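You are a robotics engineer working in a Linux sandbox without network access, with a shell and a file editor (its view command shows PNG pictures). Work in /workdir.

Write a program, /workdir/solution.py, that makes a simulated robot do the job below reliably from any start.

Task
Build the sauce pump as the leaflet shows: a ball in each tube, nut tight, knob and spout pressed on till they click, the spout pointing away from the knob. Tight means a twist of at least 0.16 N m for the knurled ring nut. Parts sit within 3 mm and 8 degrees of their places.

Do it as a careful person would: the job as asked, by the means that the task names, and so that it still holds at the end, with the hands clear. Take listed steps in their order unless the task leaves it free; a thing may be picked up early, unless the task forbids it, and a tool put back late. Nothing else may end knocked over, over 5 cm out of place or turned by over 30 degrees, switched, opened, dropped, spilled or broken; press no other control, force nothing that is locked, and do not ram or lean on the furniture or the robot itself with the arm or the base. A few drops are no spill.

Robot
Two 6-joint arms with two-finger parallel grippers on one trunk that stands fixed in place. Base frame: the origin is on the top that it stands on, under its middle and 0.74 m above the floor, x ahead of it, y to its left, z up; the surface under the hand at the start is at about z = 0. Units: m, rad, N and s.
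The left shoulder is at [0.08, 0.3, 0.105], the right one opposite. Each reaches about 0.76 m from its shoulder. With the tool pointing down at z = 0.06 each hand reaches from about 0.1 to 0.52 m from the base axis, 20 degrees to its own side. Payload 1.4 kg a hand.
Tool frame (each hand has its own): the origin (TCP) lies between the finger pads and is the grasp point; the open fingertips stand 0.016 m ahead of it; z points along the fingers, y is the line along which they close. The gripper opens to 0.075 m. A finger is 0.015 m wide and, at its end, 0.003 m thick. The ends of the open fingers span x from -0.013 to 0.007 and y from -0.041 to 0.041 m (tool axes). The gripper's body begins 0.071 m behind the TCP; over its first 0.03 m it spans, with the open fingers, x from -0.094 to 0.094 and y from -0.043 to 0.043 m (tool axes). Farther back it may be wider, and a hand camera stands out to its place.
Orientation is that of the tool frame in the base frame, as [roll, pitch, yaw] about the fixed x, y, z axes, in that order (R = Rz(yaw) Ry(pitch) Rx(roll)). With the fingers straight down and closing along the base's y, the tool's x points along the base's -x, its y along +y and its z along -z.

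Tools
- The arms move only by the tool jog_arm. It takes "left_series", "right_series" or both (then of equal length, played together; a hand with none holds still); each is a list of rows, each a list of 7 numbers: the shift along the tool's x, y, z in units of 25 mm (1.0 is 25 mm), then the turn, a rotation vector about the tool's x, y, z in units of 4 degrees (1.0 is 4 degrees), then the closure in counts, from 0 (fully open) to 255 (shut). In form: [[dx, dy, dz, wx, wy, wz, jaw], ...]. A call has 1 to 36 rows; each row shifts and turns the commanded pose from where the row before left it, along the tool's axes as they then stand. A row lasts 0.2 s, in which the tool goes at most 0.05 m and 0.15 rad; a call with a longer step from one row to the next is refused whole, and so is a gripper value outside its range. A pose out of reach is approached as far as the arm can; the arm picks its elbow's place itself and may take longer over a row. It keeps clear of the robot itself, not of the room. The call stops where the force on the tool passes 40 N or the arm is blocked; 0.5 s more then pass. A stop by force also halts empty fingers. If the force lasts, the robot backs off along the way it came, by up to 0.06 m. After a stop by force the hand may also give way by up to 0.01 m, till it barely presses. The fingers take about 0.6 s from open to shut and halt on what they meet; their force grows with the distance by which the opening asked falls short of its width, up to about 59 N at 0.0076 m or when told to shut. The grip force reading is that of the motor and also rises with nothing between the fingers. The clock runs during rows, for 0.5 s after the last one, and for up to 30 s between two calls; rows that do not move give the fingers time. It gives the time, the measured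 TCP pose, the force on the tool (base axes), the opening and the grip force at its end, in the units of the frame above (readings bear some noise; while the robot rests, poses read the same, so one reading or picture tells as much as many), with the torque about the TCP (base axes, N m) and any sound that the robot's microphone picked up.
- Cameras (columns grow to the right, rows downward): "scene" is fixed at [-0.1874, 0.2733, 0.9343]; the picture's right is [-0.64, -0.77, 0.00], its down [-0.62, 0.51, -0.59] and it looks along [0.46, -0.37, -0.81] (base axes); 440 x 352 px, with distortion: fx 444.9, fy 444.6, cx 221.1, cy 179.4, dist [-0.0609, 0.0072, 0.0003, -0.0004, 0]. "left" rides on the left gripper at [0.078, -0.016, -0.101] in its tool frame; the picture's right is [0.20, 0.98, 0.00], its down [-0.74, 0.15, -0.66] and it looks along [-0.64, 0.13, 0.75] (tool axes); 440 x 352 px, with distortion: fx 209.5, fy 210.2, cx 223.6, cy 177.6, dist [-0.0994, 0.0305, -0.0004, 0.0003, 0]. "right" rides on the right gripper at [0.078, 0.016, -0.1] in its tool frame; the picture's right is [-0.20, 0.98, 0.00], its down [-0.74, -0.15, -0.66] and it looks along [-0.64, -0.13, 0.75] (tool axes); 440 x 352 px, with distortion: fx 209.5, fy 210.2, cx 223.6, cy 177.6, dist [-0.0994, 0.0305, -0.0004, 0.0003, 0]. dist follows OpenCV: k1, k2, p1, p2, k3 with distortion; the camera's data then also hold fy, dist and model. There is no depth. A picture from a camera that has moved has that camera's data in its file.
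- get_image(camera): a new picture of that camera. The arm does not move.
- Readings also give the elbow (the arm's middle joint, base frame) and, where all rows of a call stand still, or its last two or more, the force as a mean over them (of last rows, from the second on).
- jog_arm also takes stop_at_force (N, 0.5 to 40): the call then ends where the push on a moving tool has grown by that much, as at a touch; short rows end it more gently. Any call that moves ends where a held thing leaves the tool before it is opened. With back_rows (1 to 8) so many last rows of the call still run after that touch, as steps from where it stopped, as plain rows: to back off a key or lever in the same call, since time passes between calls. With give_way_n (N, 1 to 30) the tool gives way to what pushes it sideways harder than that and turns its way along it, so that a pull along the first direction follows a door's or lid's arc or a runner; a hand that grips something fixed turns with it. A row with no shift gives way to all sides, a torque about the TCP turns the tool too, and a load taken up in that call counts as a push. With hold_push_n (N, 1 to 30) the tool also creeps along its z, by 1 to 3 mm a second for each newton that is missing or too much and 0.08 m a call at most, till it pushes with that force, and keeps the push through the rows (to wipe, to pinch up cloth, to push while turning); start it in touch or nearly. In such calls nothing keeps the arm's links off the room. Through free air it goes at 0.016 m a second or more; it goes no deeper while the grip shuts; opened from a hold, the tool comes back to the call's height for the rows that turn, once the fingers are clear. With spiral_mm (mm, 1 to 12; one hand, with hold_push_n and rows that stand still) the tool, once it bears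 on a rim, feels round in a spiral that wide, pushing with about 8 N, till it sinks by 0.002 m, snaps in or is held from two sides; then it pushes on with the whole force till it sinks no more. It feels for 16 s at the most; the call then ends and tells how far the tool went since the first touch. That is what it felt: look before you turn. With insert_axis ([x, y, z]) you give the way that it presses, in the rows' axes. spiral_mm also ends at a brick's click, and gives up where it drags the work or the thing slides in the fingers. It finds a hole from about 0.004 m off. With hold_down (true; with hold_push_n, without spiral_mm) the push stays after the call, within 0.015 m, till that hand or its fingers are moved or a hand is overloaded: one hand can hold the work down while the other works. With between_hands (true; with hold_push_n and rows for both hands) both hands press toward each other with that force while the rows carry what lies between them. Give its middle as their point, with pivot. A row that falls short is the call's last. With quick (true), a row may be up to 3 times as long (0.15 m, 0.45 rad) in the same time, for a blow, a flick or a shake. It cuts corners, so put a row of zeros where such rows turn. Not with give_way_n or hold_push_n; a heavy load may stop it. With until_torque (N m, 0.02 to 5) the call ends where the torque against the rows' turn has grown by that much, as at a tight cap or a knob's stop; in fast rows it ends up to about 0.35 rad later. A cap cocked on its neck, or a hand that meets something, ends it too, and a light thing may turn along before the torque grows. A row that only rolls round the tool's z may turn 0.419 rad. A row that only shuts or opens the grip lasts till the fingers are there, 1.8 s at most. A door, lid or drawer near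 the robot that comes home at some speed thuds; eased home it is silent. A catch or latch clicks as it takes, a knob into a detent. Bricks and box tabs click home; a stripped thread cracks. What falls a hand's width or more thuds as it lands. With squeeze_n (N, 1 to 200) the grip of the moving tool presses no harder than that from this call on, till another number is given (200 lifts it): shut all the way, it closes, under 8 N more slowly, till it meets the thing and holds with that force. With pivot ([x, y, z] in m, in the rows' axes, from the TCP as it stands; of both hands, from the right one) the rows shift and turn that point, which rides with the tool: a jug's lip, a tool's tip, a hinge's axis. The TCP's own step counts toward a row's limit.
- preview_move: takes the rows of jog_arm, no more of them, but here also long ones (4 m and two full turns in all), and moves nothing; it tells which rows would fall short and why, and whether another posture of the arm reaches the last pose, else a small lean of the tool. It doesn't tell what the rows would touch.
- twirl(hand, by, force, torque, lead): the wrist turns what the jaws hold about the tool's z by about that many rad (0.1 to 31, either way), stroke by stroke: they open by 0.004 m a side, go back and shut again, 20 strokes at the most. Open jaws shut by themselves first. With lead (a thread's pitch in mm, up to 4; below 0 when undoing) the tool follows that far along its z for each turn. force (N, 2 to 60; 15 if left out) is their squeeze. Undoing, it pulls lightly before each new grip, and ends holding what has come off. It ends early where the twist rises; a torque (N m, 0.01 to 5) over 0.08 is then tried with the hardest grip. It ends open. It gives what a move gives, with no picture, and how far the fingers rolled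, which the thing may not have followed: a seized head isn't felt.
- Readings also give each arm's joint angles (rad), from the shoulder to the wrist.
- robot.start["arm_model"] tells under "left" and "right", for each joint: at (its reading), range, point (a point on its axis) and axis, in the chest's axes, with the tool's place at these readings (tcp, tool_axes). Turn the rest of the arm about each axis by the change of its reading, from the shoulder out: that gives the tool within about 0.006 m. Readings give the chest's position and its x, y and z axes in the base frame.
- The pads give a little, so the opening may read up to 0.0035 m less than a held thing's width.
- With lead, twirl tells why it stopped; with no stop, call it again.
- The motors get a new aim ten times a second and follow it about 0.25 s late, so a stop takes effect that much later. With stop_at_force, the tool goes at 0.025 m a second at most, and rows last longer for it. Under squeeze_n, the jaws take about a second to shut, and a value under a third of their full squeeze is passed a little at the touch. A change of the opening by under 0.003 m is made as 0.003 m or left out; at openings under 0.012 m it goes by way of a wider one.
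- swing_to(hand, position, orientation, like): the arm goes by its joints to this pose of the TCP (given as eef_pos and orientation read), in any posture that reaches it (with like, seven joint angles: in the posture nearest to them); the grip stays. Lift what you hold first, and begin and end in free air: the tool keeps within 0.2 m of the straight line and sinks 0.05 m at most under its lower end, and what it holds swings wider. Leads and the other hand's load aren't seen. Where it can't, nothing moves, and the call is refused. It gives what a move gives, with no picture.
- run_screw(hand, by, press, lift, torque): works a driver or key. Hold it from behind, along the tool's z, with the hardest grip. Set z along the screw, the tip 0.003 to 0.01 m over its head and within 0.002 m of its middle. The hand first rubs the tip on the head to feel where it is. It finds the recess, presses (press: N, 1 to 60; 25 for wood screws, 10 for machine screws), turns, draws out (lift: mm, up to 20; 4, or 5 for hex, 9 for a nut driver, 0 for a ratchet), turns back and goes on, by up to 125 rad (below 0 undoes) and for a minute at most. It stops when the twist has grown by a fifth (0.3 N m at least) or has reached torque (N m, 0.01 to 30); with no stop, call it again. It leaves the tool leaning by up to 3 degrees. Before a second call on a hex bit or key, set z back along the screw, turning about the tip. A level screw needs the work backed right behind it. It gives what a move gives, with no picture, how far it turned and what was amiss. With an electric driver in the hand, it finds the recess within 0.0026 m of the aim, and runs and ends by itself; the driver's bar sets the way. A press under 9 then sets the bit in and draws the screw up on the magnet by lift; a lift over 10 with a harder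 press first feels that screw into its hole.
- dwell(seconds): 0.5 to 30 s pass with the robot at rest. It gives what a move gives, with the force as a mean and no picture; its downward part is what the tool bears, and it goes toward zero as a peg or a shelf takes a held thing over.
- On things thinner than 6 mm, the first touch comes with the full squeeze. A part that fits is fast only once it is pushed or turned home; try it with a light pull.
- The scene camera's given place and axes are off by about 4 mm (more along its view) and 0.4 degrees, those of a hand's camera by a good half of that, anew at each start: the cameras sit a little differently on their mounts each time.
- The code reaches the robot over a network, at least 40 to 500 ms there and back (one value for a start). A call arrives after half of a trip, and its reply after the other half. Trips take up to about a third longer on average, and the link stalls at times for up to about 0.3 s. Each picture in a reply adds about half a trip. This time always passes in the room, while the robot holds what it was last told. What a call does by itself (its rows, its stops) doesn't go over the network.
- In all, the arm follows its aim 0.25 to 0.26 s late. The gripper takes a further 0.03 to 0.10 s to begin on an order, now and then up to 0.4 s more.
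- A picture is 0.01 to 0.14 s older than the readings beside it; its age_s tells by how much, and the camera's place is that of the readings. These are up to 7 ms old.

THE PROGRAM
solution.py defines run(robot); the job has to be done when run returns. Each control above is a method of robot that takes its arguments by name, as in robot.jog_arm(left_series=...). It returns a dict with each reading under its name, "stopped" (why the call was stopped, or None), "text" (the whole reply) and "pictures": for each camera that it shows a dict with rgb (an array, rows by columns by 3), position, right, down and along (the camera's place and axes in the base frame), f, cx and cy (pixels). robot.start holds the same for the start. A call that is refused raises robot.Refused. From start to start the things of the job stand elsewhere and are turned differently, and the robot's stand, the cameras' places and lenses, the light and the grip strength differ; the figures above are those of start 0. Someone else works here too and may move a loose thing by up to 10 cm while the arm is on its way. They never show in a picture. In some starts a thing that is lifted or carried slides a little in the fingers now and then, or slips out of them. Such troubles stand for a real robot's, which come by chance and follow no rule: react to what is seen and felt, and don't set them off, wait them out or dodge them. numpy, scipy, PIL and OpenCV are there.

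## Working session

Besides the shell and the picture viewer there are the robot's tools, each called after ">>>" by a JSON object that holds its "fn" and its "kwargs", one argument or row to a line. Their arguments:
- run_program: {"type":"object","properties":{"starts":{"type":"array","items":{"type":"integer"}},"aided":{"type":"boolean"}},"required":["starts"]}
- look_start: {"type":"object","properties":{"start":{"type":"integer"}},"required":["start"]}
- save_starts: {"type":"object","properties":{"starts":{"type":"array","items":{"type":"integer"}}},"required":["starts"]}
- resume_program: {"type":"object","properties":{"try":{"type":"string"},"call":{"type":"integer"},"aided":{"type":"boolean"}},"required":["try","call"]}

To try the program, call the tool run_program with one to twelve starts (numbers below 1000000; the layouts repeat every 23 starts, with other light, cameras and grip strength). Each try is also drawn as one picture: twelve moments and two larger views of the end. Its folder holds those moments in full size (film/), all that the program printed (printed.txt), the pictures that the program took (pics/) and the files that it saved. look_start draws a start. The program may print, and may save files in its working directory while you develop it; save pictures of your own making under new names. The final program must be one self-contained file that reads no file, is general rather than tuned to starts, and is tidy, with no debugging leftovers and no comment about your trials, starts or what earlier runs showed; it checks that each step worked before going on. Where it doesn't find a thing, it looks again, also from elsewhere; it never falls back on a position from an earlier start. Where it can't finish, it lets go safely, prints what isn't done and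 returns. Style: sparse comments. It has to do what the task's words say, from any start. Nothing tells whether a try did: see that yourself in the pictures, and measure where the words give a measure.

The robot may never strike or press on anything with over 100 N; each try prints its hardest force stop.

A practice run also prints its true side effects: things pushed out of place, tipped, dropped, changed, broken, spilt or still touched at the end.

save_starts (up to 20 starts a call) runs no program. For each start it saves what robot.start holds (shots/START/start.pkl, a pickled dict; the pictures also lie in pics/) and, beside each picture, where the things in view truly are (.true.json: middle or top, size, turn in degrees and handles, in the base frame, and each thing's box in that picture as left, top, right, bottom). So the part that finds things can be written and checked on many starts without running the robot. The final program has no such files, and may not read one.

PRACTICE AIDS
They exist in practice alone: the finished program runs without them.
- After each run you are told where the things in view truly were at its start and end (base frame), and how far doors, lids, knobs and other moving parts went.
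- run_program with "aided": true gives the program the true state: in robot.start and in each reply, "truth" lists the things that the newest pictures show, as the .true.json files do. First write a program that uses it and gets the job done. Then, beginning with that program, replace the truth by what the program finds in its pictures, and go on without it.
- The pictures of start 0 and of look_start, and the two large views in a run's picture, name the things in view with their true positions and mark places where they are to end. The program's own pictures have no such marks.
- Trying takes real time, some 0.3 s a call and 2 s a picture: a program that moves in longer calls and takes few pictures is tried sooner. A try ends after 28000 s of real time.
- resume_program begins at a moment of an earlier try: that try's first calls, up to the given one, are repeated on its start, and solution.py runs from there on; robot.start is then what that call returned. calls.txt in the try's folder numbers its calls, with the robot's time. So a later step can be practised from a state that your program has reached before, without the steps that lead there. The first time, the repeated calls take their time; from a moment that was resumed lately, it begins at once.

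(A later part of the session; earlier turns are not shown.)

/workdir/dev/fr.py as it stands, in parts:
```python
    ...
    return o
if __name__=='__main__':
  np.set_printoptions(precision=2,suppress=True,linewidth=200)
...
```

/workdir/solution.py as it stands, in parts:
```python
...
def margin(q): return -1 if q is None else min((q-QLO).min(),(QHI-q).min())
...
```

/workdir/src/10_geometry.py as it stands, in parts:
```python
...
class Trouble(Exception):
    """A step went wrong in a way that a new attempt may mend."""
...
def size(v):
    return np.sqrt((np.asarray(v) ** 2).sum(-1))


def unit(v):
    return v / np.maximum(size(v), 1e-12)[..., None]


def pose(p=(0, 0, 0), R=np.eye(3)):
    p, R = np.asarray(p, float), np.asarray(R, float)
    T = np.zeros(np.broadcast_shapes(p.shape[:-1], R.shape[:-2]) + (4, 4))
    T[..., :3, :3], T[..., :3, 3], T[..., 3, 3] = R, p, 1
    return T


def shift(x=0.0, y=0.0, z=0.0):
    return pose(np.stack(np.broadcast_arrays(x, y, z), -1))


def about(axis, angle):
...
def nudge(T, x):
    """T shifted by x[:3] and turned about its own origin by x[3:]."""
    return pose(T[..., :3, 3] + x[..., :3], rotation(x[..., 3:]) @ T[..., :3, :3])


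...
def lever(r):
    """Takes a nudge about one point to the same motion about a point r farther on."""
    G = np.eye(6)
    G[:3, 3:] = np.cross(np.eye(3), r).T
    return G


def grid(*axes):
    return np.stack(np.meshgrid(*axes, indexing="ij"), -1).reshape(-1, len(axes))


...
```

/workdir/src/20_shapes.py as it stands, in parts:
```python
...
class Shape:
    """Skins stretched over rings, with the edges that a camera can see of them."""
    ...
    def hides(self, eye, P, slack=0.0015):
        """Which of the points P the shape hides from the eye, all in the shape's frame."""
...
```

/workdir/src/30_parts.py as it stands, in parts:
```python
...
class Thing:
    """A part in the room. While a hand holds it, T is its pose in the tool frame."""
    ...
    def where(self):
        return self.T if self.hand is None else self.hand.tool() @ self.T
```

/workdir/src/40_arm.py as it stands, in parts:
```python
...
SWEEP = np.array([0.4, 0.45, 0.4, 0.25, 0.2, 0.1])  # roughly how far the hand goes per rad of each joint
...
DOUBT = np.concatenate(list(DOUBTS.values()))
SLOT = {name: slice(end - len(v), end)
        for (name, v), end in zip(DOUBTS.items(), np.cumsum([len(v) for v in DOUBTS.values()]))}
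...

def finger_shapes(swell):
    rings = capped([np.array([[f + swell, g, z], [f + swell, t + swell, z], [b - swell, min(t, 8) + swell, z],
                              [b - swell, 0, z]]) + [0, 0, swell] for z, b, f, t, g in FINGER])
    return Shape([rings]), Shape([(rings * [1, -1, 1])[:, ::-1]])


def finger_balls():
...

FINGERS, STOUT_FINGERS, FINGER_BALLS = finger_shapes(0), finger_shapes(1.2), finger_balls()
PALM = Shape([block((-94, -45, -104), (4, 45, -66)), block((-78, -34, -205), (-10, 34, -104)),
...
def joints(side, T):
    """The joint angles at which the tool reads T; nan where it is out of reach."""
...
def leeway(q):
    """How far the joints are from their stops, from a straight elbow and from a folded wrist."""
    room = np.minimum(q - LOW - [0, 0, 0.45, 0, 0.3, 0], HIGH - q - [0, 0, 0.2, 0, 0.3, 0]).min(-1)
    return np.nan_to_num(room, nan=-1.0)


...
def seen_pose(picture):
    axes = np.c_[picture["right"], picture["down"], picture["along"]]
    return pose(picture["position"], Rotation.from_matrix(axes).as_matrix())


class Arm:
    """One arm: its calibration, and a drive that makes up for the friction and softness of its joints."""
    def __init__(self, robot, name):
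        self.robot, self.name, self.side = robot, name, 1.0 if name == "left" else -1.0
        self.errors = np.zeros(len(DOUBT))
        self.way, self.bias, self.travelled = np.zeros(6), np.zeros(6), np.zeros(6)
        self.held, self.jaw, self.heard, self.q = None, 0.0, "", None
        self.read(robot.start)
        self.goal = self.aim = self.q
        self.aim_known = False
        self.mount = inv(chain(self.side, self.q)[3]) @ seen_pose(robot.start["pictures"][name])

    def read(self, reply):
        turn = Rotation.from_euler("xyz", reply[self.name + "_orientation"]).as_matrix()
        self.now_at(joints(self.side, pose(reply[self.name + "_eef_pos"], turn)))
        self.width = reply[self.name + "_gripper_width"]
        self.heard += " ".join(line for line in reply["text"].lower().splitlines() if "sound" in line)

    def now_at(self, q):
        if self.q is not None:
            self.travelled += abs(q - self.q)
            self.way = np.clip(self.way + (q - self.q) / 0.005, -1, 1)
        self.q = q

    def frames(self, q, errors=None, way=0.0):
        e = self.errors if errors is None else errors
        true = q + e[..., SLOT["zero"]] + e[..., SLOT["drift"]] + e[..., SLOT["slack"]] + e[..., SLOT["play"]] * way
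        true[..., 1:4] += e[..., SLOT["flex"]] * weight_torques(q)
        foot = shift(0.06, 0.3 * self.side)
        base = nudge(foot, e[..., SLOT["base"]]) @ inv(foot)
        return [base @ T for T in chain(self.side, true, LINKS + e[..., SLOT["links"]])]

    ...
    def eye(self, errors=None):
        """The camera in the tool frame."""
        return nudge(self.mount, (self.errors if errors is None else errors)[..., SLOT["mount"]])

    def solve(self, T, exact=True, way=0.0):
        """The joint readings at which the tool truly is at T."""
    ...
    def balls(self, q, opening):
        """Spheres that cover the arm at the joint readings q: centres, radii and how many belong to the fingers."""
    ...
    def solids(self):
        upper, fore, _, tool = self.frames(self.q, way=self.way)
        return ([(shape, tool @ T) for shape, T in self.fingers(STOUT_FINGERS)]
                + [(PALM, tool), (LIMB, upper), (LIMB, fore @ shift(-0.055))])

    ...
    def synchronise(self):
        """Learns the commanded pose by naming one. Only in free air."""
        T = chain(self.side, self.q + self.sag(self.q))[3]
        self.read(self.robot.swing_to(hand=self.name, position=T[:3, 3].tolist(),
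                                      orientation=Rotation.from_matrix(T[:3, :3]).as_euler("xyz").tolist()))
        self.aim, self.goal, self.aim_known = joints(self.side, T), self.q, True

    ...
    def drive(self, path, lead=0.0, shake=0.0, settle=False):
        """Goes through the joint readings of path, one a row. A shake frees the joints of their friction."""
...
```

```bash
cd /workdir; cat > src/50_view.py <<'E'
# ---------------------------------------------------------------- pictures

ROWS = 250  # the gripper fills the rest of the picture


def pick(image, uv):
    flat = np.asarray(uv, np.float32).reshape(-1, 2)
    padded = np.resize(flat, (-(-len(flat) // 500) * 500, 2)).reshape(-1, 500, 2)
    values = cv2.remap(image, padded, None, cv2.INTER_LINEAR)
    return values.reshape(padded.size // 2, -1)[:len(flat)].reshape(*uv.shape[:-1], -1)


def doubled(n):
    """A direction without its sign."""
    return np.stack([n[..., 0] ** 2 - n[..., 1] ** 2, 2 * n[..., 0] * n[..., 1]], -1)


def draws(S, n):
    values, axes = np.linalg.eigh(S)
    return RANDOM.normal(size=(n, len(S))) * np.sqrt(np.maximum(values, 0)) @ axes.T


class View:
    """A picture of a hand camera. T is the camera's pose: x right, y down, z ahead."""

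    def __init__(self, picture, arm, others):
        self.rgb = np.array(picture["rgb"][:ROWS], np.uint8)
        self.f = np.array([picture["f"], picture.get("fy", picture["f"])])
        self.c = np.array([picture["cx"], picture["cy"]])
        self.k = np.asarray(picture.get("dist", np.zeros(5)), float)
        self.arm, self.q, self.way, self.others = arm, arm.q, arm.way, others
        self.T = arm.tool() @ arm.eye()
        self.fingers, self.cache = arm.fingers(), {}
        self.mask_fingers()

    def mask_fingers(self, rim=7):
        taken = np.ones(self.rgb.shape[:2], np.uint8)
        taken[3:-2, 4:-3] = 0
        for shape, T in self.fingers:
            uv = self.lens(put(inv(self.arm.eye()) @ T, shape.P))
            hull = cv2.convexHull(np.round(uv[uv[:, 1] < ROWS + 60]).astype(np.int32))
            cv2.fillConvexPoly(taken, hull, 1)
            cv2.polylines(taken, [hull], True, 1, rim)
        self.free = taken == 0

    def slopes(self):
        if "slopes" not in self.cache:
            tone = cv2.GaussianBlur(np.log(self.rgb.astype(np.float32) + 25), (0, 0), 0.7)
            gx, gy = (cv2.Sobel(tone, -1, *d, scale=0.125) for d in ((1, 0), (0, 1)))
            self.cache["slopes"] = gx, gy, 3 * float(np.sqrt(np.percentile((gx * gx + gy * gy).sum(2), 35))) + 0.009
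        return self.cache["slopes"]

    def edge_field(self, blur):
        """Direction and clearness of the edges near each pixel."""
        if "field" not in self.cache:
            gx, gy, grain = self.slopes()
            xx, yy, xy = (gx * gx).sum(2), (gy * gy).sum(2), (gx * gy).sum(2)
            self.cache["field"] = np.dstack([xx - yy, 2 * xy]) * (self.free / (xx + yy + grain ** 2))[..., None]
        return cv2.GaussianBlur(self.cache["field"], (0, 0), blur)

    def lens(self, Q):
        x = Q[..., :2] / np.maximum(Q[..., 2:], 1e-3)
        r2, k = np.minimum(x[..., :1] ** 2 + x[..., 1:] ** 2, 4), self.k
        x = x * (1 + (k[0] + k[1] * r2) * r2 + 2 * (x @ k[[3, 2]])[..., None]) + r2 * k[[3, 2]]
        return x * self.f + self.c

    def project(self, P):
        return self.lens((P - self.T[:3, 3]) @ self.T[:3, :3])

    def sees(self, uv):
        h, w = self.free.shape
        return self.free[np.clip(uv[..., 1] + 0.5, 0, h - 1).astype(int), np.clip(uv[..., 0] + 0.5, 0, w - 1).astype(int)]

    def hidden(self, P, others):
        hidden = np.zeros(len(P), bool)
        for shape, T in others:
            back = inv(T)
            hidden[~hidden] = shape.hides(put(back, self.T[:3, 3]), put(back, P[~hidden]))
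        return hidden

    def visible_edges(self, shape, T, others):
        i = shape.edges(put(inv(T), self.T[:3, 3]))
        return i[~self.hidden(put(T, shape.P[i]), others)]

    def trace(self, shape, T, i):
        """For the edge points i: pixels, normals, lengths in pixels, and how a nudge moves them along the normals."""
        P = put(T, shape.P[i])
        uv = self.project(P)
        slope = (self.project(P[:, None] + np.eye(3) * 1e-5) - uv[:, None]) / 1e-5
        along = ((shape.tangent[i] @ T[:3, :3].T)[..., None] * slope).sum(1)
        n = unit(along[:, ::-1] * [-1, 1])
        g = (slope * n[:, None]).sum(2)
        return uv, n, np.minimum(size(along) * shape.length[i], 4), np.c_[g, np.cross(P - T[:3, 3], g)]

    def seek(self, uv, n, reach):
        """Along each normal, the offset of the likeliest edge and how clear that is."""
        s = np.arange(-reach - 0.5, reach + 0.6, 0.5)
        spots = (uv[:, None] + s[None, :, None] * n[:, None]).astype(np.float32)
        gx, gy, grain = self.slopes()
        gx, gy = (cv2.remap(g, spots, None, cv2.INTER_CUBIC) for g in (gx, gy))
        across = ((gx * n[:, 0, None, None] + gy * n[:, 1, None, None]) ** 2).sum(2)
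        along = (gx * gx + gy * gy).sum(2) - across
        e = np.sqrt(across)
        peak = (e[:, 1:-1] >= e[:, :-2]) & (e[:, 1:-1] > e[:, 2:]) & self.sees(spots[:, 1:-1])
        clear = (np.maximum(across - 3 * along, 0) / (across + grain ** 2))[:, 1:-1] * peak
        i, j = np.arange(len(uv)), (clear * e[:, 1:-1] ** 0.3 * np.exp(-(s[1:-1] / reach) ** 2)).argmax(1)
        a, b, c = e[i, j], e[i, j + 1], e[i, j + 2]
        return s[j + 1] + 0.25 * np.clip((a - c) / np.minimum(a - 2 * b + c, -1e-9), -1, 1), clear[i, j]

    def search(self, shape, T, i, S, blur):
        """The nudge, within the covariance S, that lays the edge points i best on the picture's edges."""
        i = RANDOM.permutation(i)[:220]
        _, n, length, _ = self.trace(shape, T, i)
        want, stiff = doubled(n) * length[:, None] / length.sum(), np.linalg.pinv(S, hermitian=True)
        x, scale = draws(S, 3000 if blur > 8 else 800) * 1.2, 1.0
        for sigma, keep in ((6, 60), (4, 40), (2.5, 25), (1.6, 12), (1.0, 1)):
            if sigma > 0.75 * blur + 0.5:
                continue
            uv = self.lens(put(inv(self.T) @ nudge(T, x), shape.P[i]))
            score = (pick(self.edge_field(sigma), uv) * want).sum((1, 2)) * max(sigma, 1.5)
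            best = x[np.argsort(0.006 * (x @ stiff * x).sum(1) - score)[:keep]]
            scale = min(0.7 * sigma / blur, 0.6 * scale)
            x = np.vstack([best, best[RANDOM.integers(keep, size=600)] + draws(S, 600) * scale])
        return x[0]

    def evidence(self, shape, T, i, reach):
        """Linear equations for the nudge that fits the edge points i: slopes, offsets, weights, length in view."""
        uv, n, length, J = self.trace(shape, T, i)
        seen = self.sees(uv)
        if not seen.any():
            return J[seen], length[seen], length[seen], 0.0
        offset, clear = self.seek(uv[seen], n[seen], reach)
        return J[seen], offset, clear * length[seen], length[seen].sum()


def fit(shape, T, S, views, others):
    """Fits a shape near T, known with covariance S, to pictures.

    Returns the nudge, the information matrix and vector, the share of the outline found, and its length in pixels.
    """
    x, blur = np.zeros(6), 2.0
    edges = [v.visible_edges(shape, T, others + v.others) for v in views]
    if len(views) == 1 and len(edges[0]):
        uv, _, _, J = views[0].trace(shape, T, edges[0])
        J = J[views[0].sees(uv)]
        blur = np.sqrt((J @ S * J).sum(1).mean()) if len(J) else 0
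        if blur > 1.8:
            x = views[0].search(shape, T, edges[0], S, blur)
    G = lever(-T[:3, :3] @ shape.middle)
    flaw = G @ np.diag(np.repeat([0.0003, 0.003], 3) ** 2) @ G.T
    H, g, traced = np.zeros((6, 6)), np.zeros(6), np.zeros(6)
    for reach in (3, 2.5, 2, 1.5, 1.5) if blur > 1 else (2, 1.5, 1.5):
        U = nudge(T, x)
        if size((x - traced) * np.repeat([1, 0.04], 3)) > 0.002:
            edges, traced = [v.visible_edges(shape, U, others + v.others) for v in views], x
        rows = [v.evidence(shape, U, i, reach) for v, i in zip(views, edges)]
        J, offset, weight = (np.concatenate([r[k] for r in rows]) for k in range(3))
        length = sum(r[3] for r in rows)
        if length < 15:
            return x, H, g, 0.0, length
        offset = offset + J @ x
        for _ in range(4):
            w = 0.6 * weight / (1 + ((J @ x - offset) * 2.5 / reach) ** 2) ** 2
            H, g = J.T @ (J * w[:, None]), J.T @ (w * offset)
            damp = np.linalg.inv(np.eye(6) + H @ flaw)
            H, g = damp @ H, damp @ g
            x = S @ np.linalg.solve(np.eye(6) + H @ S, g)
    return x, H, g, (weight * np.exp(-(J @ x - offset) ** 2)).sum() / length, length


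E
cat > src/60_belief.py <<'E'
# ---------------------------------------------------------------- what is known

def doubt(T, spans, point=None):
    """The covariance of a nudge of T, from spans along and about the axes through a point."""
    G = np.eye(6) if point is None else lever(T[:3, 3] - point)
    return G @ np.diag(np.square(spans)) @ G.T


def resting(across, turn=0.0):
    return [across, across, 0.0002, 0.002, 0.002, turn]


class Belief:
    """A Kalman filter over the errors of both arms and the poses of all things."""

    def __init__(self, robot):
        self.robot, self.things = robot, []
        self.arms = [Arm(robot, "left"), Arm(robot, "right")]
        self.slots = {arm: np.arange(len(DOUBT)) + k * len(DOUBT) for k, arm in enumerate(self.arms)}
        self.P = np.diag(np.tile(DOUBT, 2) ** 2)
        for arm in self.arms:
            self.update(self.arm_slopes(arm)[0][:3], np.eye(3) / 0.005 ** 2, np.zeros(3))

    def other(self, arm):
        return self.arms[arm is self.arms[0]]

    def add(self, kind, T, spans):
        thing = Thing(kind, T)
        self.slots[thing] = np.arange(6) + len(self.P)
        self.P = np.pad(self.P, (0, 6))
        self.things.append(thing)
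        self.reset(thing, T, spans)
        return thing

    def reset(self, thing, T, spans, point=None):
        i = self.slots[thing]
        thing.T, self.P[i], self.P[:, i] = T, 0, 0
        self.P[np.ix_(i, i)] = doubt(T, spans, point)

    def loosen(self, things, spans, point=None):
        """Allows for the things having moved as one."""
        point = things[0].T[:3, 3] if point is None else point
        i = np.concatenate([self.slots[t] for t in things])
        G = np.vstack([lever(t.T[:3, 3] - point) for t in things])
        self.P[np.ix_(i, i)] += G @ np.diag(np.square(spans)) @ G.T

    def age(self, arm):
        """The errors that go with an arm's posture fade as it moves."""
        for name, far in (("drift", size(arm.travelled) / 0.8), ("slack", arm.travelled / 0.006)):
            i, keep = self.slots[arm][SLOT[name]], np.exp(-far) * np.ones(6)
            arm.errors[SLOT[name]] *= keep
            self.P[i] *= keep[:, None]
            self.P[:, i] *= keep
            self.P[i, i] += (1 - keep ** 2) * DOUBT[SLOT[name]] ** 2
        arm.travelled = np.zeros(6)

    def arm_slopes(self, arm):
        """How the state nudges an arm's tool and its camera."""
        errors = arm.errors + np.vstack([np.zeros(len(DOUBT)), np.eye(len(DOUBT)) * 1e-5])
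        tool = arm.tool(errors)
        slopes = np.zeros((2, 6, len(self.P)))
        for A, T in zip(slopes, (tool, tool @ arm.eye(errors))):
            A[:, self.slots[arm]] = gap(T[0], T[1:]).T / 1e-5
        return slopes

    def slopes(self, thing):
        A = np.zeros((6, len(self.P)))
        if thing.hand is None:
            A[:, self.slots[thing]] = np.eye(6)
            return A
        R = thing.hand.tool()[:3, :3]
        A[:, self.slots[thing]] = np.kron(np.eye(2), R)
        return A + lever(R @ thing.T[:3, 3]) @ self.arm_slopes(thing.hand)[0]

    def update(self, A, H, g):
        cross = self.P @ A.T
        gain = cross @ np.linalg.inv(np.eye(len(A)) + H @ A @ cross)
        self.P -= gain @ H @ cross.T
        self.P = (self.P + self.P.T) / 2
        x = gain @ g
        for arm in self.arms:
            arm.errors += x[self.slots[arm]]
        for thing in self.things:
            thing.T = nudge(thing.T, x[self.slots[thing]])

    def photograph(self, arm):
        picture = self.robot.get_image(camera=arm.name)["pictures"][arm.name]
        arm.now_at(joints(arm.side, seen_pose(picture) @ inv(arm.mount)))
        for each in self.arms:
            self.age(each)
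        return View(picture, arm, self.other(arm).solids())

    def sight_fingers(self, view):
        """Finds from the fingers' outlines how the camera sits on its mount."""
        arm, camera = view.arm, view.T
        pair = Shape([put(shift(y=T[1, 3] * 1000), rings) for rings, (_, T) in zip(FINGER_RINGS, view.fingers)])
        pair.sharp[:] = False
        view.T, view.free, others, view.others = arm.eye(), np.ones_like(view.free), view.others, []
        view.free[ROWS - 16:] = False
        A = np.zeros((6, len(self.P)))
        A[:, self.slots[arm][SLOT["mount"]]] = -lever(-view.T[:3, 3])
        _, H, g, support, _ = fit(pair, np.eye(4), A @ self.P @ A.T, [view], [])
        if support > 0.3:
            self.update(A, H, g)
        view.T, view.others, view.cache = camera, others, {}
        view.mask_fingers()

    def sight(self, view, thing, least=0.3):
        """Measures a thing in a view. True if it is there, False if not, None if the view can't tell."""
        arm, T, shape = view.arm, thing.where(), thing.kind.shape
        view.T = arm.tool() @ arm.eye()
        if view.sees(view.project(put(T, shape.P[::7]))).mean() < 0.12:
            return None
        A = self.slopes(thing) - lever(T[:3, 3] - view.T[:3, 3]) @ self.arm_slopes(arm)[1]
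        others = [(t.kind.shape, t.where()) for t in self.things if t is not thing]
        _, H, g, support, length = fit(shape, T, A @ self.P @ A.T, [view], others)
        if length < max(25, 1200 * shape.radius):
            return None
        if support > least:
            self.update(A, H, g)
            view.T = arm.tool() @ arm.eye()
        return support > least


E
cat > src/70_room.py <<'E'
# ---------------------------------------------------------------- moving about

POLE = np.array([[0, 0, 0.01, 0.062], [0, 0, 0.05, 0.045]]
                + [[0.015 - 0.3 * z, 0, z, 0.028] for z in np.arange(0.08, 0.66, 0.03)])
TALLEST = 0.135


class Room(Belief):
    """Plans moves that keep clear of the things, the furniture and the robot."""

    def __init__(self, robot):
        super().__init__(robot)
        self.floor = TALLEST  # until the table has been looked over

    def all_of(self, kind):
        return [t for t in self.things if t.kind is kind]

    def before_wall(self, P):
        """How far the points are in front of the leaflet's prop, behind which nothing is known."""
        room = np.ones(P.shape[:-1])
        for leaflet in self.all_of(LEAFLET):
            room = 0.09 - (P - leaflet.T[:3, 3]) @ leaflet.T[:3, 1]
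        return room

    def obstacles(self, arm, skip=(), parked=False):
        """A function that gives the arm's clearance at rows of joint readings."""
        points = [put(t.T, t.kind.points) for t in self.things if t.hand is None and t not in skip]
        tree = cKDTree(np.vstack(points + [[[0, 0, -1]]]), balanced_tree=False)
        other = self.other(arm)
        robot = [POLE] + [[[0.06, 0.3 * a.side, z, 0.05] for z in (0.02, 0.06)] for a in self.arms]
        if not parked:
            centres, radii, fingers = other.balls(other.q, other.width)
            robot.append(np.c_[centres, np.maximum(radii, 0.01)][np.r_[:fingers:9, fingers:len(radii)]])
        robot = np.vstack(robot)
        robot_tree = cKDTree(robot[:, :3])

        def clearance(q, opening=None, load=None):
            centres, radii, fingers = arm.balls(q, arm.width if opening is None else opening)
            radii = radii + 0.004 * (np.arange(len(radii)) >= fingers)
            shoulder = size(centres[:, -7:] - centres[:, [-18]]).min(1) - 0.08
            if load is not None:
                centres = np.concatenate([put(arm.frames(q)[3], load), centres], 1)
                radii = np.r_[np.full(len(load), 0.002), radii]
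            room = np.minimum(tree.query(centres, distance_upper_bound=0.08)[0], self.before_wall(centres))
            far, i = robot_tree.query(centres[:, :-7], 2, distance_upper_bound=0.13)
            far = (far - np.r_[robot[:, 3], 0][i]).min(2) - 0.008
            room[:, :-7] = np.minimum(room[:, :-7], np.minimum(far, centres[:, :-7, 2] - self.floor))
            return np.minimum((room - radii).min(1), shoulder)

        return clearance

    def route(self, arm, goal, margin=0.018):
        """The corners of a short free way through random postures."""
        clearance = self.obstacles(arm)
        load = None if arm.held is None else put(arm.held.T, arm.held.kind.hull)
        nodes = ends = np.array([arm.goal, goal])
        at_ends = clearance(ends, load=load) - 0.002

        def free(q):
            need = np.minimum((at_ends + 0.1 * size((q[:, None] - ends) * SWEEP)).min(1), margin)
            return (clearance(q, load=load) >= need) & (leeway(q) > min(0.02, leeway(ends).min() - 0.01))

        tested = {}
        for stray in (0, 0.12, 0.25, 0.45, 0.8):
            if stray:
                mix = np.clip(RANDOM.uniform(-0.2, 1.2, (90, 1)), 0, 1)
                q = ends[0] + mix * (ends[1] - ends[0]) + stray * RANDOM.normal([0, -0.9, 0, 0, 0, 0], 0.7, (90, 6))
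                nodes = np.vstack([nodes, q[free(q)][:35]])
            cost = size((nodes[:, None] - nodes) * SWEEP) + 0.03
            for (a, b), ok in tested.items():
                cost[a, b] = cost[b, a] = cost[a, b] * ok
            for _ in range(70):
                before, way = dijkstra(cost, indices=0, return_predecessors=True)[1], [1]
                if before[1] < 0:
                    break
                while way[0]:
                    way.insert(0, before[way[0]])
                for a, b in zip(way, way[1:]):
                    if (a, b) not in tested:
                        tested[a, b] = free(np.linspace(nodes[a], nodes[b], int(cost[a, b] / 0.012) + 2)).all()
                    if not tested[a, b]:
                        cost[a, b] = cost[b, a] = 0
                        break
                else:
                    return nodes[way]
        raise Trouble(f"the {arm.name} arm finds no free way")

    def travel(self, arm, goal, settle=False):
        if not arm.aim_known:
            arm.synchronise()
        corners, path = self.route(arm, goal), []
        speed = 1.0 if arm.held is None else 0.7
        for a, b in zip(corners, corners[1:]):
            rows = int(max(size((b - a) * SWEEP) / 0.05, size(b - a) / 0.15) / speed) + 1
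            t = np.linspace(0, 1, rows + 2)[1:]
            path.append(a + np.outer(t - np.sin(2 * np.pi * t) / 14, b - a))
        arm.drive(np.vstack(path), settle=settle)

    def outlooks(self, arm, targets, near, far, n=1500):
        """Random joint readings that put one of the targets into the clear part of the picture, and the cameras."""
        targets = targets[RANDOM.integers(len(targets), size=n)]
        heading = np.arctan2(targets[:, 1] - 0.3 * arm.side, targets[:, 0] - 0.06)
        a = RANDOM.uniform([-0.7, 1.6, -1, -2], [0.7, 3.3, 1, 2], (n, 4)).T
        camera = about(2, heading + a[0]) @ about(1, a[1]) @ about(0, a[2]) @ about(2, a[3]) @ arm.eye()
        spot = unit(RANDOM.uniform([-0.3, -0.6, 1], [0.3, -0.35, 1], (n, 3))) * RANDOM.uniform(near, far, (n, 1))
        camera[:, :3, 3] = targets - (camera[:, :3, :3] @ spot[..., None])[..., 0]
        q = arm.solve(camera @ inv(arm.eye()), exact=False)
        good = leeway(q) > 0.06
        return q[good], camera[good]

    def first_clear(self, arm, q, margin, most=160):
        """The index of the first of the joint readings that has this margin."""
        clearance = self.obstacles(arm)
        load = None if arm.held is None else put(arm.held.T, arm.held.kind.hull)
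        for first in range(0, min(len(q), most), 20):
            good = np.flatnonzero(clearance(q[first:first + 20], load=load) > margin)
            if len(good):
                return first + good[0]
        return None

    def stance(self, arm, heading, tilt=0.45, reach=0.2, height=0.25):
        """A posture with the hand drawn in over the arm's foot; a positive heading is toward the middle."""
        T = shift(0.06, 0.3 * arm.side) @ about(2, -arm.side * heading) @ shift(reach, 0, height) @ about(1, np.pi - tilt)
        return joints(arm.side, T)


E
python - <<'E'
s=open('/workdir/src/40_arm.py').read()
s=s.replace('''def finger_shapes(swell):
    rings =''','''def finger_rings(swell):
    rings =''').replace("    return Shape([rings]), Shape([(rings * [1, -1, 1])[:, ::-1]])","    return rings, (rings * [1, -1, 1])[:, ::-1]")
s=s.replace("FINGERS, STOUT_FINGERS, FINGER_BALLS = finger_shapes(0), finger_shapes(1.2), finger_balls()","FINGER_RINGS, FINGER_BALLS = finger_rings(0), finger_balls()\nFINGERS, STOUT_FINGERS = ([Shape([rings]) for rings in finger_rings(swell)] for swell in (0, 1.2))")
open('/workdir/src/40_arm.py','w').write(s)
E
cat > dev/log.py <<'E'
import pickle as _pk
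class Logged:
    def __init__(s,robot):
        s.r=robot; s.start=robot.start; s.Refused=robot.Refused; s.f=open('log.pkl','wb'); s.n=0; s.truth={}; s.put('start',{},robot.start)
    def put(s,n,a,r):
        if r.get('pictures') and r.get('truth') is not None: s.last=r['truth']
        r=dict(r); r['pictures']={k:{**p,'rgb':cv2.imencode('.png',np.asarray(p['rgb'],np.uint8))[1]} for k,p in (r.get('pictures') or {}).items()}
        _pk.dump((n,a,r),s.f); s.f.flush()
    def __getattr__(s,n):
        def f(**a):
            r=getattr(s.r,n)(**a); s.n+=1; s.put(n,a,r); return r
        return f
KINDS={'sauce crock':CROCK,'pump body':BODY,'plunger':PLUNGER,'pump lid':LID,'knurled ring nut':NUT,'portion collar':COLLAR,'pump knob':KNOB,'valve ball':BALL,'parts board':BOARD,'leaflet':LEAFLET,'pump spring':SPRING,'pump spout':SPOUT}
def tpose(o): return shift(*o['centre'][:2],o['foot_top_z'][0])@about(2,np.radians(o['yaw']))
E
cat > dev/p_survey.py <<'E'
def run(robot):
    robot=Logged(robot); room=Room(robot); views=[]
    def look(arm):
        v=room.photograph(arm); views.append(v)
        for o in robot.last:
            if o['name']=='leaflet' and not room.things: room.add(LEAFLET,tpose(o),resting(.001))
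        return v
    for arm in room.arms:
        for k,(h,t) in enumerate(((0,.8),(.6,.8),(1.1,.6))):
            q=room.stance(arm,h,t)
            if k==0 or room.first_clear(arm,q[None],.02) is not None:
                try: room.travel(arm,q); look(arm)
                except Trouble as e: print(e)
        room.travel(arm,room.stance(arm,0))
    cells=np.c_[grid(np.arange(.05,.9,.03),np.arange(-.75,.76,.03)),np.zeros(29*51)]
    r=np.min([size(cells[:,:2]-[.06,.3*s]) for s in (1,-1)],0)
    cells=cells[(r>.09)&(r<.62)&(size(cells)>.08)&(room.before_wall(cells)>.17)]
    need=np.where(cells[:,1]<.42,1,.1)
    def quality(v,cam):
        Q=put(inv(cam),cells)
        ray=cells-cam[...,None,:3,3]
        return v.sees(v.lens(Q))*np.minimum(.27/np.maximum(Q[...,2],.01),1)**2*np.minimum(-unit(ray)[...,2]/.75,1)**2
    for v in views: need*=1-.6*quality(v,v.T)
    for arm in (room.arms[0],)*6+(room.arms[1],)*11:
        if arm is room.arms[1] and views[-1].arm is room.arms[0]: room.travel(room.arms[0],room.stance(room.arms[0],0))
        v=[v for v in views if v.arm is arm][0]
        mine=need*np.where(cells[:,1]*arm.side>-.1,1,.3)
        q,cam=room.outlooks(arm,cells[RANDOM.choice(len(cells),300,p=mine/mine.sum())],.26,.4,2500)
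        ok=(arm.frames(q)[3][:,2,3]>.185);q,cam=q[ok][:400],cam[ok][:400]
        gain=quality(v,cam)@mine/(1+.4*size((q-arm.q)*SWEEP));o=np.argsort(-gain);i=room.first_clear(arm,q[o],.03)
        if i is None: print('no view');continue
        try: room.travel(arm,q[o[i]])
        except Trouble as e: print(e);continue
        v=look(arm);need*=1-.6*quality(v,v.T);print(arm.name,len(q),i,gain[o[i]].round(1),need.sum().round(),q[o[i]].round(2),(arm.q-arm.goal).round(3))
    import time;print('cpu',time.process_time())
E
cat > build.sh <<'E'
#!/bin/bash
# build.sh [dev files...]: concatenates src into solution.py (and dev/core.py for offline use)
cd /workdir; cat src/*.py > dev/core.py; cat dev/core.py "$@" > solution.py
E
chmod +x build.sh; ./build.sh dev/log.py dev/p_survey.py
cat > dev/util.py <<'E'
import pickle,cv2,numpy as np,glob
np.set_printoptions(precision=4,suppress=True,linewidth=170)
def load(run):
    if isinstance(run,int): run=glob.glob(f'/workdir/runs/{run:03d}_*')[0]
    f=open(run+'/log.pkl','rb');L=[]
    while True:
        try: L.append(pickle.load(f))
        except (EOFError,pickle.UnpicklingError): break
        for p in ((L[-1][2] or {}).get('pictures') or {}).values():
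            if p['rgb'].ndim<3: p['rgb']=cv2.imdecode(p['rgb'],1)
    return L
def sheet(ims,n,name='a',fx=1):
    ims=[cv2.resize(i,None,fx=fx,fy=fx,interpolation=cv2.INTER_CUBIC if fx>1 else cv2.INTER_AREA) if fx!=1 else i for i in ims]
    H=max(i.shape[0] for i in ims);W=max(i.shape[1] for i in ims)
    ims=[cv2.copyMakeBorder(i,0,H-i.shape[0],0,W-i.shape[1],cv2.BORDER_CONSTANT) for i in ims]
    while len(ims)%n: ims.append(np.zeros_like(ims[0]))
    cv2.imwrite(f'/workdir/v/{name}.png',np.vstack([np.hstack(ims[i:i+n]) for i in range(0,len(ims),n)])[:,:,::-1])
def label(im,t):
    im=np.ascontiguousarray(im).copy();cv2.putText(im,str(t),(2,11),0,0.4,(255,255,0),1,cv2.LINE_AA);return im
E
cat > dev/fake.py <<'E'
"""kinematic stand-in for the robot, to catch errors before a real run"""
from util import *
import core as C, json
from scipy.spatial.transform import Rotation as Ro
class Fake:
    class Refused(Exception): pass
    def __init__(s,n):
        s.start=pickle.load(open(f'/workdir/shots/{n}/start.pkl','rb'));s.t=0;s.w={}
        D=[]
        for f in glob.glob(f'/workdir/shots/{n}/pics/*.true.json'):
            t=json.load(open(f));D+=t if isinstance(t,list) else t['things']
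        s.start['truth']=s.truth=D;s.T={};s.M={}
        for h in ('left','right'):
            s.T[h]=C.pose(s.start[h+'_eef_pos'],Ro.from_euler('xyz',s.start[h+'_orientation']).as_matrix());s.M[h]=C.inv(s.T[h])@C.seen_pose(s.start['pictures'][h]);s.w[h]=.075
    def rep(s):
        r=dict(stopped=None,text='',time=s.t,pictures={})
        for h,T in s.T.items(): r.update({h+'_eef_pos':T[:3,3].tolist(),h+'_orientation':Ro.from_matrix(T[:3,:3]).as_euler('xyz').tolist(),h+'_gripper_width':s.w[h]})
        return r
    def swing_to(s,hand,position,orientation): s.T[hand]=C.pose(position,Ro.from_euler('xyz',orientation).as_matrix());s.t+=1;return s.rep()
    def jog_arm(s,**k):
        for h in s.T:
            for r in k.get(h+'_series',[]):
                r=np.array(r);assert C.size(r[:3])<=2 and C.size(r[3:6])*np.radians(4)<=.15
                s.T[h]=s.T[h]@C.nudge(np.eye(4),r[:6]*np.repeat([.025,np.radians(4)],3));s.t+=.2;s.w[h]=.075*(1-r[6]/255)
        s.t+=.8;return s.rep()
    def get_image(s,camera):
        T=s.T[camera]@s.M[camera];s.t+=.4
        return dict(truth=s.truth,pictures={camera:{**s.start['pictures'][camera],'position':T[:3,3],'right':T[:3,0],'down':T[:3,1],'along':T[:3,2]}})
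if __name__=='__main__':
    import runpy,sys,os;os.chdir('/tmp');r=Fake(int(sys.argv[1]));runpy.run_path('/workdir/solution.py')['run'](r);print('time',r.t)
E
cd dev; time python fake.py 0
```

```text
left 46 0 55.6 456.0 [ 0.44 -0.34  1.84  1.36  1.71  0.57] [ 0.005  0.006  0.009 -0.007  0.006  0.007]
left 55 1 49.6 414.0 [ 1.11 -0.56  1.95  1.38  1.61  1.36] [ 0.005 -0.006  0.009  0.007 -0.006  0.007]
left 35 0 32.9 387.0 [ 0.55 -0.28  1.82  1.3   1.39  0.8 ] [-0.005  0.006 -0.009 -0.007 -0.007 -0.006]
left 35 0 22.0 351.0 [1.35 0.03 1.54 1.15 1.45 1.7 ] [ 0.005  0.006 -0.009 -0.007  0.006  0.007]
left 44 1 17.9 337.0 [ 0.15 -0.23  1.78  1.08  1.38  0.39] [-0.005 -0.006  0.009 -0.007 -0.007 -0.006]
left 40 0 19.9 302.0 [1.07 0.47 0.98 1.45 1.32 1.12] [ 0.005  0.006 -0.009  0.007 -0.006  0.007]
right 72 0 68.2 253.0 [-1.26  0.01  1.61  1.25  1.06  0.97] [-0.005  0.006 -0.004 -0.007 -0.006  0.006]
right 77 0 55.8 219.0 [-1.26 -0.12  1.59  1.45  1.2   1.44] [-0.001 -0.006 -0.009  0.007  0.007  0.006]
right 101 0 41.9 190.0 [-0.61  0.39  1.06  1.45  1.36  1.24] [ 0.005  0.006 -0.009 -0.     0.007 -0.007]
right 72 0 33.3 167.0 [-0.64 -0.    1.58  1.34  1.74  0.34] [-0.005 -0.006  0.009 -0.007  0.007 -0.007]
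right 71 0 32.3 145.0 [ 0.12  0.22  1.33  1.4   1.64 -1.4 ] [ 0.005  0.006 -0.009  0.007 -0.006 -0.006]
right 70 0 22.4 130.0 [-0.83  0.03  1.45  1.4   1.38 -0.1 ] [-0.005 -0.006  0.009 -0.001 -0.006  0.007]
right 83 0 18.1 118.0 [-0.93  0.21  1.12  1.47  1.42  0.1 ] [-0.005  0.006 -0.009  0.007  0.006  0.007]
right 82 0 16.1 107.0 [-0.    0.14  1.35  1.39  1.29  1.27] [ 0.005 -0.006  0.009 -0.007 -0.006  0.006]
right 68 0 19.1 93.0 [-0.22  0.06  1.75  1.44  2.23 -1.53] [-0.005  0.006  0.009 -0.002  0.006 -0.006]
right 82 0 15.3 82.0 [-0.26 -0.22  1.82  1.45  1.21  1.48] [-0.001 -0.006  0.009 -0.007 -0.006  0.006]
right 77 1 8.9 76.0 [0.39 0.16 1.27 1.45 1.48 1.39] [ 0.005  0.006 -0.009  0.001  0.006 -0.007]
cpu 1.31524096
time 105.20000000000067
real	0m1.238s
user	0m1.282s
sys	0m0.084s
```

```bash
cd /workdir; sed -i 's/.26,.4,2500)/.26,.4,8000)/' dev/p_survey.py; ./build.sh dev/log.py dev/p_survey.py; cd dev; python fake.py 2 | tail -14
```

```text
left 271 0 22.5 80.0 [-0.15  0.23  1.54  1.43  0.84  1.22] [-0.005  0.006 -0.009 -0.007 -0.006  0.006]
right 143 137 1.8 76.0 [ 1.66  0.48  0.96  1.46  1.6  -0.28] [ 0.005  0.006 -0.009  0.003  0.006 -0.007]
no view
no view
right 116 113 1.6 73.0 [ 1.68  0.47  1.06  1.17  2.2  -0.49] [ 0.005 -0.004  0.009 -0.007  0.006 -0.007]
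no view
no view
no view
no view
no view
no view
no view
cpu 1.333318455
time 57.20000000000019
```

>>> {"fn": "run_program", "kwargs": {
  "starts": [0,1,2,3,4,5,6,7,8,9,10,11],
  "aided": true
}}

```text
start 0: the program ran to its end; ended at 95 s after 53 calls; force stops 0; side effects: none; picture: runs/013_start0/film.png
truly, at the start (base frame, m): sauce crock middle [0.359, -0.099, 0.055], turned -75.0 degrees; pump body middle [0.179, 0.056, 0.065], turned 158.0 degrees; valve ball middle [0.424, -0.326, 0.017], turned -98.0 degrees; valve ball middle [0.368, -0.292, 0.017], turned -168.0 degrees; pump spring middle [0.335, -0.472, 0.013], turned -74.0 degrees; plunger middle [0.364, 0.116, 0.058], turned -99.0 degrees; pump lid middle [0.408, 0.304, 0.009], turned 178.0 degrees; portion collar middle [0.225, -0.038, 0.007], turned -4.0 degrees; portion collar middle [0.24, -0.237, 0.007], turned 46.0 degrees; knurled ring nut middle [0.282, 0.207, 0.012], turned 13.0 degrees; pump knob middle [0.524, -0.23, 0.016], turned -75.0 degrees; pump spout middle [0.367, -0.384, 0.015], turned 114.0 degrees; parts board middle [0.449, -0.4, 0.014], turned -80.0 degrees; leaflet middle [0.637, -0.023, 0.133], turned -75.0 degrees
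truly, at the end (base frame, m): sauce crock middle [0.359, -0.099, 0.055], turned -75.0 degrees; pump body middle [0.179, 0.056, 0.065], turned 158.0 degrees; pump spring middle [0.335, -0.472, 0.013], turned -74.0 degrees; plunger middle [0.364, 0.116, 0.058], turned -99.0 degrees; pump lid middle [0.408, 0.304, 0.009], turned 178.0 degrees; portion collar middle [0.225, -0.038, 0.007], turned -4.0 degrees; portion collar middle [0.24, -0.237, 0.007], turned 46.0 degrees; knurled ring nut middle [0.282, 0.207, 0.012], turned 13.0 degrees; pump knob middle [0.524, -0.23, 0.016], turned -75.0 degrees; pump spout middle [0.367, -0.384, 0.015], turned 114.0 degrees; leaflet middle [0.637, -0.023, 0.133], turned -75.0 degrees; parts board middle [0.449, -0.4, 0.014], turned -80.0 degrees
left 145 1 61.5 450.0 [ 0.12 -0.18  1.63  1.44  1.68 -1.25] [-0.002  0.008 -0.006  0.001 -0.002  0.001]
left 133 0 47.4 412.0 [ 0.32 -0.29  1.87  1.41  1.07  0.91] [ 0.002  0.005 -0.004  0.005  0.009 -0.003]
left 147 0 34.0 390.0 [-0.05 -0.19  1.73  1.45  1.3   0.39] [ 0.001  0.006 -0.005  0.003  0.001  0.007]
left 144 0 26.8 351.0 [ 1.23 -0.04  1.54  1.26  1.51  1.31] [-0.003 -0.005  0.007  0.001 -0.009 -0.005]
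left 137 0 20.5 328.0 [ 1.05 -0.07  1.56  1.33  1.58  0.68] [-0.001  0.004  0.003 -0.001  0.001 -0.004]
left 118 0 16.5 304.0 [1.11 0.25 1.29 1.4  1.36 1.04] [-0.001 -0.001 -0.001  0.009  0.002 -0.002]
right 252 0 79.9 251.0 [-0.55 -0.25  1.75  1.43  1.45  0.24] [ 0.     0.001  0.002 -0.    -0.003  0.003]
right 276 0 64.8 208.0 [-1.08  0.05  1.48  1.38  1.35 -0.13] [-0.001  0.002 -0.001 -0.004 -0.002  0.002]
right 271 2 45.2 179.0 [-1.11  0.12  1.51  1.32  1.03  1.04] [ 0.003 -0.002  0.005 -0.004  0.002  0.005]
right 286 0 35.6 155.0 [-0.96 -0.14  1.97  1.39  0.78  1.05] [ 0.006  0.002 -0.001 -0.004  0.003  0.006]
right 281 3 26.9 136.0 [-0.73  0.16  1.51  1.16  1.91 -1.94] [ 0.    -0.005  0.006 -0.005 -0.     0.001]
right 278 0 24.4 119.0 [-0.54  0.36  1.19  1.45  1.31  1.82] [ 0.003  0.004 -0.015 -0.002 -0.001  0.005]
right 240 0 16.6 108.0 [-0.8  -0.    1.56  1.34  1.48  0.53] [ 0.002  0.005  0.001 -0.001 -0.001  0.008]
right 246 1 14.0 99.0 [-0.68 -0.37  1.86  1.43  1.49  0.61] [ 0.004  0.003 -0.001  0.001  0.001  0.001]
right 279 0 13.6 89.0 [-0.57  0.51  1.26  1.31  0.75  1.52] [ 0.003 -0.004 -0.003 -0.005  0.004  0.007]
right 231 1 11.2 82.0 [-0.86  0.2   1.36  1.33  1.61  1.09] [ 0.001  0.009  0.004 -0.005 -0.004  0.003]
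right 241 1 9.2 75.0 [0.5  0.43 1.01 1.47 1.37 1.56] [ 0.003 -0.003  0.002 -0.002 -0.001  0.006]
cpu 1.549394838

start 1: the program ran to its end; ended at 118 s after 53 calls; force stops 0; side effects: none; picture: runs/013_start1/film.png
truly, at the start (base frame, m): sauce crock middle [0.19, -0.102, 0.055], turned 50.0 degrees; pump body middle [0.305, 0.081, 0.065], turned -131.0 degrees; valve ball middle [0.349, -0.37, 0.017], turned 20.0 degrees; pump spring middle [0.224, -0.308, 0.025], turned 148.0 degrees; plunger middle [0.311, -0.005, 0.058], turned -42.0 degrees; pump lid middle [0.276, 0.254, 0.009], turned -22.0 degrees; portion collar middle [0.557, -0.436, 0.007], turned 0.0 degrees; portion collar middle [0.478, -0.4, 0.007], turned -137.0 degrees; knurled ring nut middle [0.101, -0.012, 0.012], turned 134.0 degrees; pump knob middle [0.524, -0.301, 0.016], turned -75.0 degrees; pump spout middle [0.524, -0.566, 0.013], turned -133.0 degrees; parts board middle [0.364, -0.368, 0.014], turned -77.0 degrees
truly, at the end (base frame, m): sauce crock middle [0.19, -0.102, 0.055], turned 50.0 degrees; pump body middle [0.305, 0.081, 0.065], turned -131.0 degrees; valve ball middle [0.203, -0.21, 0.007], turned -10.0 degrees; pump spring middle [0.224, -0.308, 0.025], turned 148.0 degrees; plunger middle [0.311, -0.005, 0.058], turned -42.0 degrees; pump lid middle [0.276, 0.254, 0.009], turned -22.0 degrees; portion collar middle [0.557, -0.436, 0.007], turned 0.0 degrees; portion collar middle [0.478, -0.4, 0.007], turned -137.0 degrees; knurled ring nut middle [0.101, -0.012, 0.012], turned 134.0 degrees; pump knob middle [0.524, -0.301, 0.016], turned -75.0 degrees; pump spout middle [0.524, -0.566, 0.013], turned -133.0 degrees; parts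 board middle [0.364, -0.368, 0.014], turned -77.0 degrees
left 188 1 72.6 515.0 [ 0.2  -0.12  1.59  1.46  1.45 -1.59] [ 0.004  0.003 -0.003  0.002  0.001 -0.001]
left 139 1 49.9 483.0 [-0.07 -0.12  1.67  1.46  1.44  0.31] [ 0.001 -0.001  0.005  0.     0.002 -0.002]
left 182 0 39.0 449.0 [ 0.83  0.17  1.39  1.44  2.03 -1.98] [ 0.     0.009 -0.014  0.001 -0.004 -0.004]
left 148 0 38.5 400.0 [1.16 0.21 1.2  1.46 1.38 1.02] [ 0.001  0.003 -0.007  0.008  0.001 -0.002]
left 154 0 26.4 382.0 [ 0.52 -0.03  1.66  1.35  1.93 -1.42] [ 0.     0.006 -0.002 -0.001 -0.002  0.   ]
left 124 0 24.2 356.0 [0.28 0.19 1.63 1.24 0.83 1.66] [ 0.004 -0.008  0.001 -0.005  0.008  0.006]
right 251 0 89.2 292.0 [-0.92  0.22  1.36  1.44  1.33  1.18] [-0.    -0.001 -0.001 -0.     0.002 -0.001]
right 242 0 67.3 246.0 [-0.96 -0.41  1.96  1.42  1.38  1.95] [-0.001  0.009 -0.002 -0.006  0.004  0.004]
right 253 0 49.9 211.0 [-0.55  0.24  1.36  1.41  1.28  1.41] [-0.     0.005 -0.011  0.002  0.005 -0.001]
right 236 0 38.7 185.0 [-1.19  0.33  1.21  1.24  1.21  0.69] [ 0.003 -0.002 -0.    -0.003  0.006  0.003]
right 279 0 28.6 166.0 [-0.59  0.67  0.91  1.46  0.82  1.58] [ 0.     0.007 -0.021  0.013  0.005 -0.003]
right 285 1 22.5 150.0 [-0.76  0.11  1.48  1.3   1.18  0.97] [-0.001  0.014 -0.01   0.005 -0.006 -0.   ]
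right 244 0 21.1 136.0 [-1.17  0.03  1.54  1.34  1.78 -1.39] [ 0.002  0.004  0.005  0.004 -0.002  0.007]
right 251 0 16.9 124.0 [ 0.05 -0.37  1.99  1.29  2.01 -1.95] [-0.007 -0.003  0.007 -0.008 -0.006 -0.009]
right 199 0 18.2 110.0 [-0.3  -0.14  1.88  1.39  0.88  1.47] [-0.006  0.012 -0.006 -0.     0.003 -0.004]
right 204 0 12.9 101.0 [-1.29  0.32  1.45  1.22  0.88  1.94] [ 0.001  0.005 -0.009  0.004  0.006  0.006]
right 207 0 9.0 95.0 [-1.16  0.13  1.36  1.36  1.21  0.06] [0.005 0.007 0.    0.    0.002 0.004]
cpu 1.565400452

start 2: the program ran to its end; ended at 64 s after 36 calls; force stops 0; side effects: none; picture: runs/013_start2/film.png
truly, at the start (base frame, m): sauce crock middle [0.491, 0.14, 0.055], turned -137.0 degrees; pump body middle [0.688, 0.406, 0.065], turned -103.0 degrees; valve ball middle [0.346, 0.283, 0.007], turned 72.0 degrees; pump spring middle [0.158, 0.259, 0.025], turned -152.0 degrees; plunger middle [0.639, 0.244, 0.058], turned 164.0 degrees; pump lid middle [0.824, 0.197, 0.009], turned 120.0 degrees; portion collar middle [0.325, -0.044, 0.007], turned -8.0 degrees; portion collar middle [0.375, 0.214, 0.007], turned 76.0 degrees; knurled ring nut middle [0.486, 0.305, 0.012], turned -125.0 degrees; pump knob middle [0.368, 0.011, 0.016], turned -135.0 degrees; pump spout middle [0.245, 0.311, 0.013], turned -150.0 degrees; parts board middle [0.217, 0.067, 0.014], turned -158.0 degrees; leaflet middle [0.543, -0.142, 0.133], turned -165.0 degrees
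truly, at the end (base frame, m): sauce crock middle [0.491, 0.14, 0.055], turned -137.0 degrees; pump body middle [0.688, 0.406, 0.065], turned -103.0 degrees; valve ball middle [0.346, 0.283, 0.007], turned 72.0 degrees; valve ball middle [0.079, -0.009, 0.007], turned -112.0 degrees; pump spring middle [0.158, 0.259, 0.025], turned -152.0 degrees; plunger middle [0.639, 0.244, 0.058], turned 164.0 degrees; pump lid middle [0.824, 0.197, 0.009], turned 120.0 degrees; portion collar middle [0.325, -0.044, 0.007], turned -8.0 degrees; portion collar middle [0.375, 0.214, 0.007], turned 76.0 degrees; knurled ring nut middle [0.486, 0.305, 0.012], turned -125.0 degrees; pump knob middle [0.368, 0.011, 0.016], turned -135.0 degrees; pump spout middle [0.245, 0.311, 0.013], turned -150.0 degrees; parts board middle [0.217, 0.067, 0.014], turned -158.0 degrees; leaflet middle [0.543, -0.142, 0.133], turned -165.0 degrees
left 209 0 92.3 207.0 [ 0.52 -0.11  1.73  1.41  1.91 -1.18] [-0.004  0.003 -0.002 -0.005 -0.003  0.   ]
left 239 0 62.6 166.0 [ 0.81 -0.09  1.65  1.46  1.78 -1.  ] [-0.007  0.006 -0.006  0.004 -0.003 -0.005]
left 259 0 39.1 141.0 [ 0.89  0.09  1.48  1.43  1.97 -1.3 ] [-0.006  0.    -0.005  0.001 -0.005 -0.007]
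left 222 0 32.4 118.0 [0.71 0.21 1.37 1.46 1.19 0.73] [-0.002 -0.    -0.001  0.003  0.    -0.007]
left 283 0 31.4 96.0 [ 0.39 -0.23  1.8   1.33  1.84 -1.52] [-0.003  0.013 -0.006 -0.001 -0.003  0.001]
left 280 0 22.5 80.0 [-0.06  0.22  1.47  1.39  0.93  1.4 ] [ 0.006  0.005 -0.01  -0.003  0.007  0.005]
no view
no view
no view
no view
no view
no view
no view
no view
no view
no view
no view
cpu 1.230173697

start 3: the program ran to its end; ended at 124 s after 55 calls; force stops 0; side effects: none; picture: runs/013_start3/film.png
truly, at the start (base frame, m): sauce crock middle [0.32, -0.086, 0.055], turned -69.0 degrees; pump body middle [0.187, 0.0, 0.065], turned -154.0 degrees; valve ball middle [0.382, -0.311, 0.017], turned -142.0 degrees; pump spring middle [0.51, -0.461, 0.025], turned -92.0 degrees; plunger middle [0.365, 0.1, 0.058], turned -94.0 degrees; pump lid middle [0.387, 0.268, 0.009], turned -149.0 degrees; portion collar middle [0.467, -0.436, 0.017], turned -119.0 degrees; portion collar middle [0.463, -0.201, 0.007], turned -155.0 degrees; knurled ring nut middle [0.238, 0.136, 0.012], turned 45.0 degrees; pump knob middle [0.527, -0.237, 0.016], turned -50.0 degrees; pump spout middle [0.296, -0.361, 0.025], turned 159.0 degrees; parts board middle [0.393, -0.361, 0.014], turned -78.0 degrees; leaflet middle [0.637, -0.023, 0.133], turned -75.0 degrees
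truly, at the end (base frame, m): sauce crock middle [0.32, -0.086, 0.055], turned -69.0 degrees; pump body middle [0.187, 0.0, 0.065], turned -154.0 degrees; valve ball middle [0.382, -0.311, 0.017], turned -142.0 degrees; valve ball middle [0.288, -0.223, 0.007], turned 175.0 degrees; plunger middle [0.365, 0.1, 0.058], turned -94.0 degrees; pump lid middle [0.387, 0.268, 0.009], turned -149.0 degrees; portion collar middle [0.467, -0.436, 0.017], turned -119.0 degrees; portion collar middle [0.463, -0.201, 0.007], turned -155.0 degrees; knurled ring nut middle [0.238, 0.136, 0.012], turned 45.0 degrees; pump knob middle [0.527, -0.237, 0.016], turned -50.0 degrees; pump spout middle [0.296, -0.361, 0.025], turned 159.0 degrees; parts board middle [0.393, -0.361, 0.014], turned -78.0 degrees; leaflet middle [0.637, -0.023, 0.133], turned -75.0 degrees
left 152 1 60.7 449.0 [ 0.24 -0.17  1.63  1.43  1.68 -1.25] [-0.002  0.001  0.    -0.003 -0.001  0.001]
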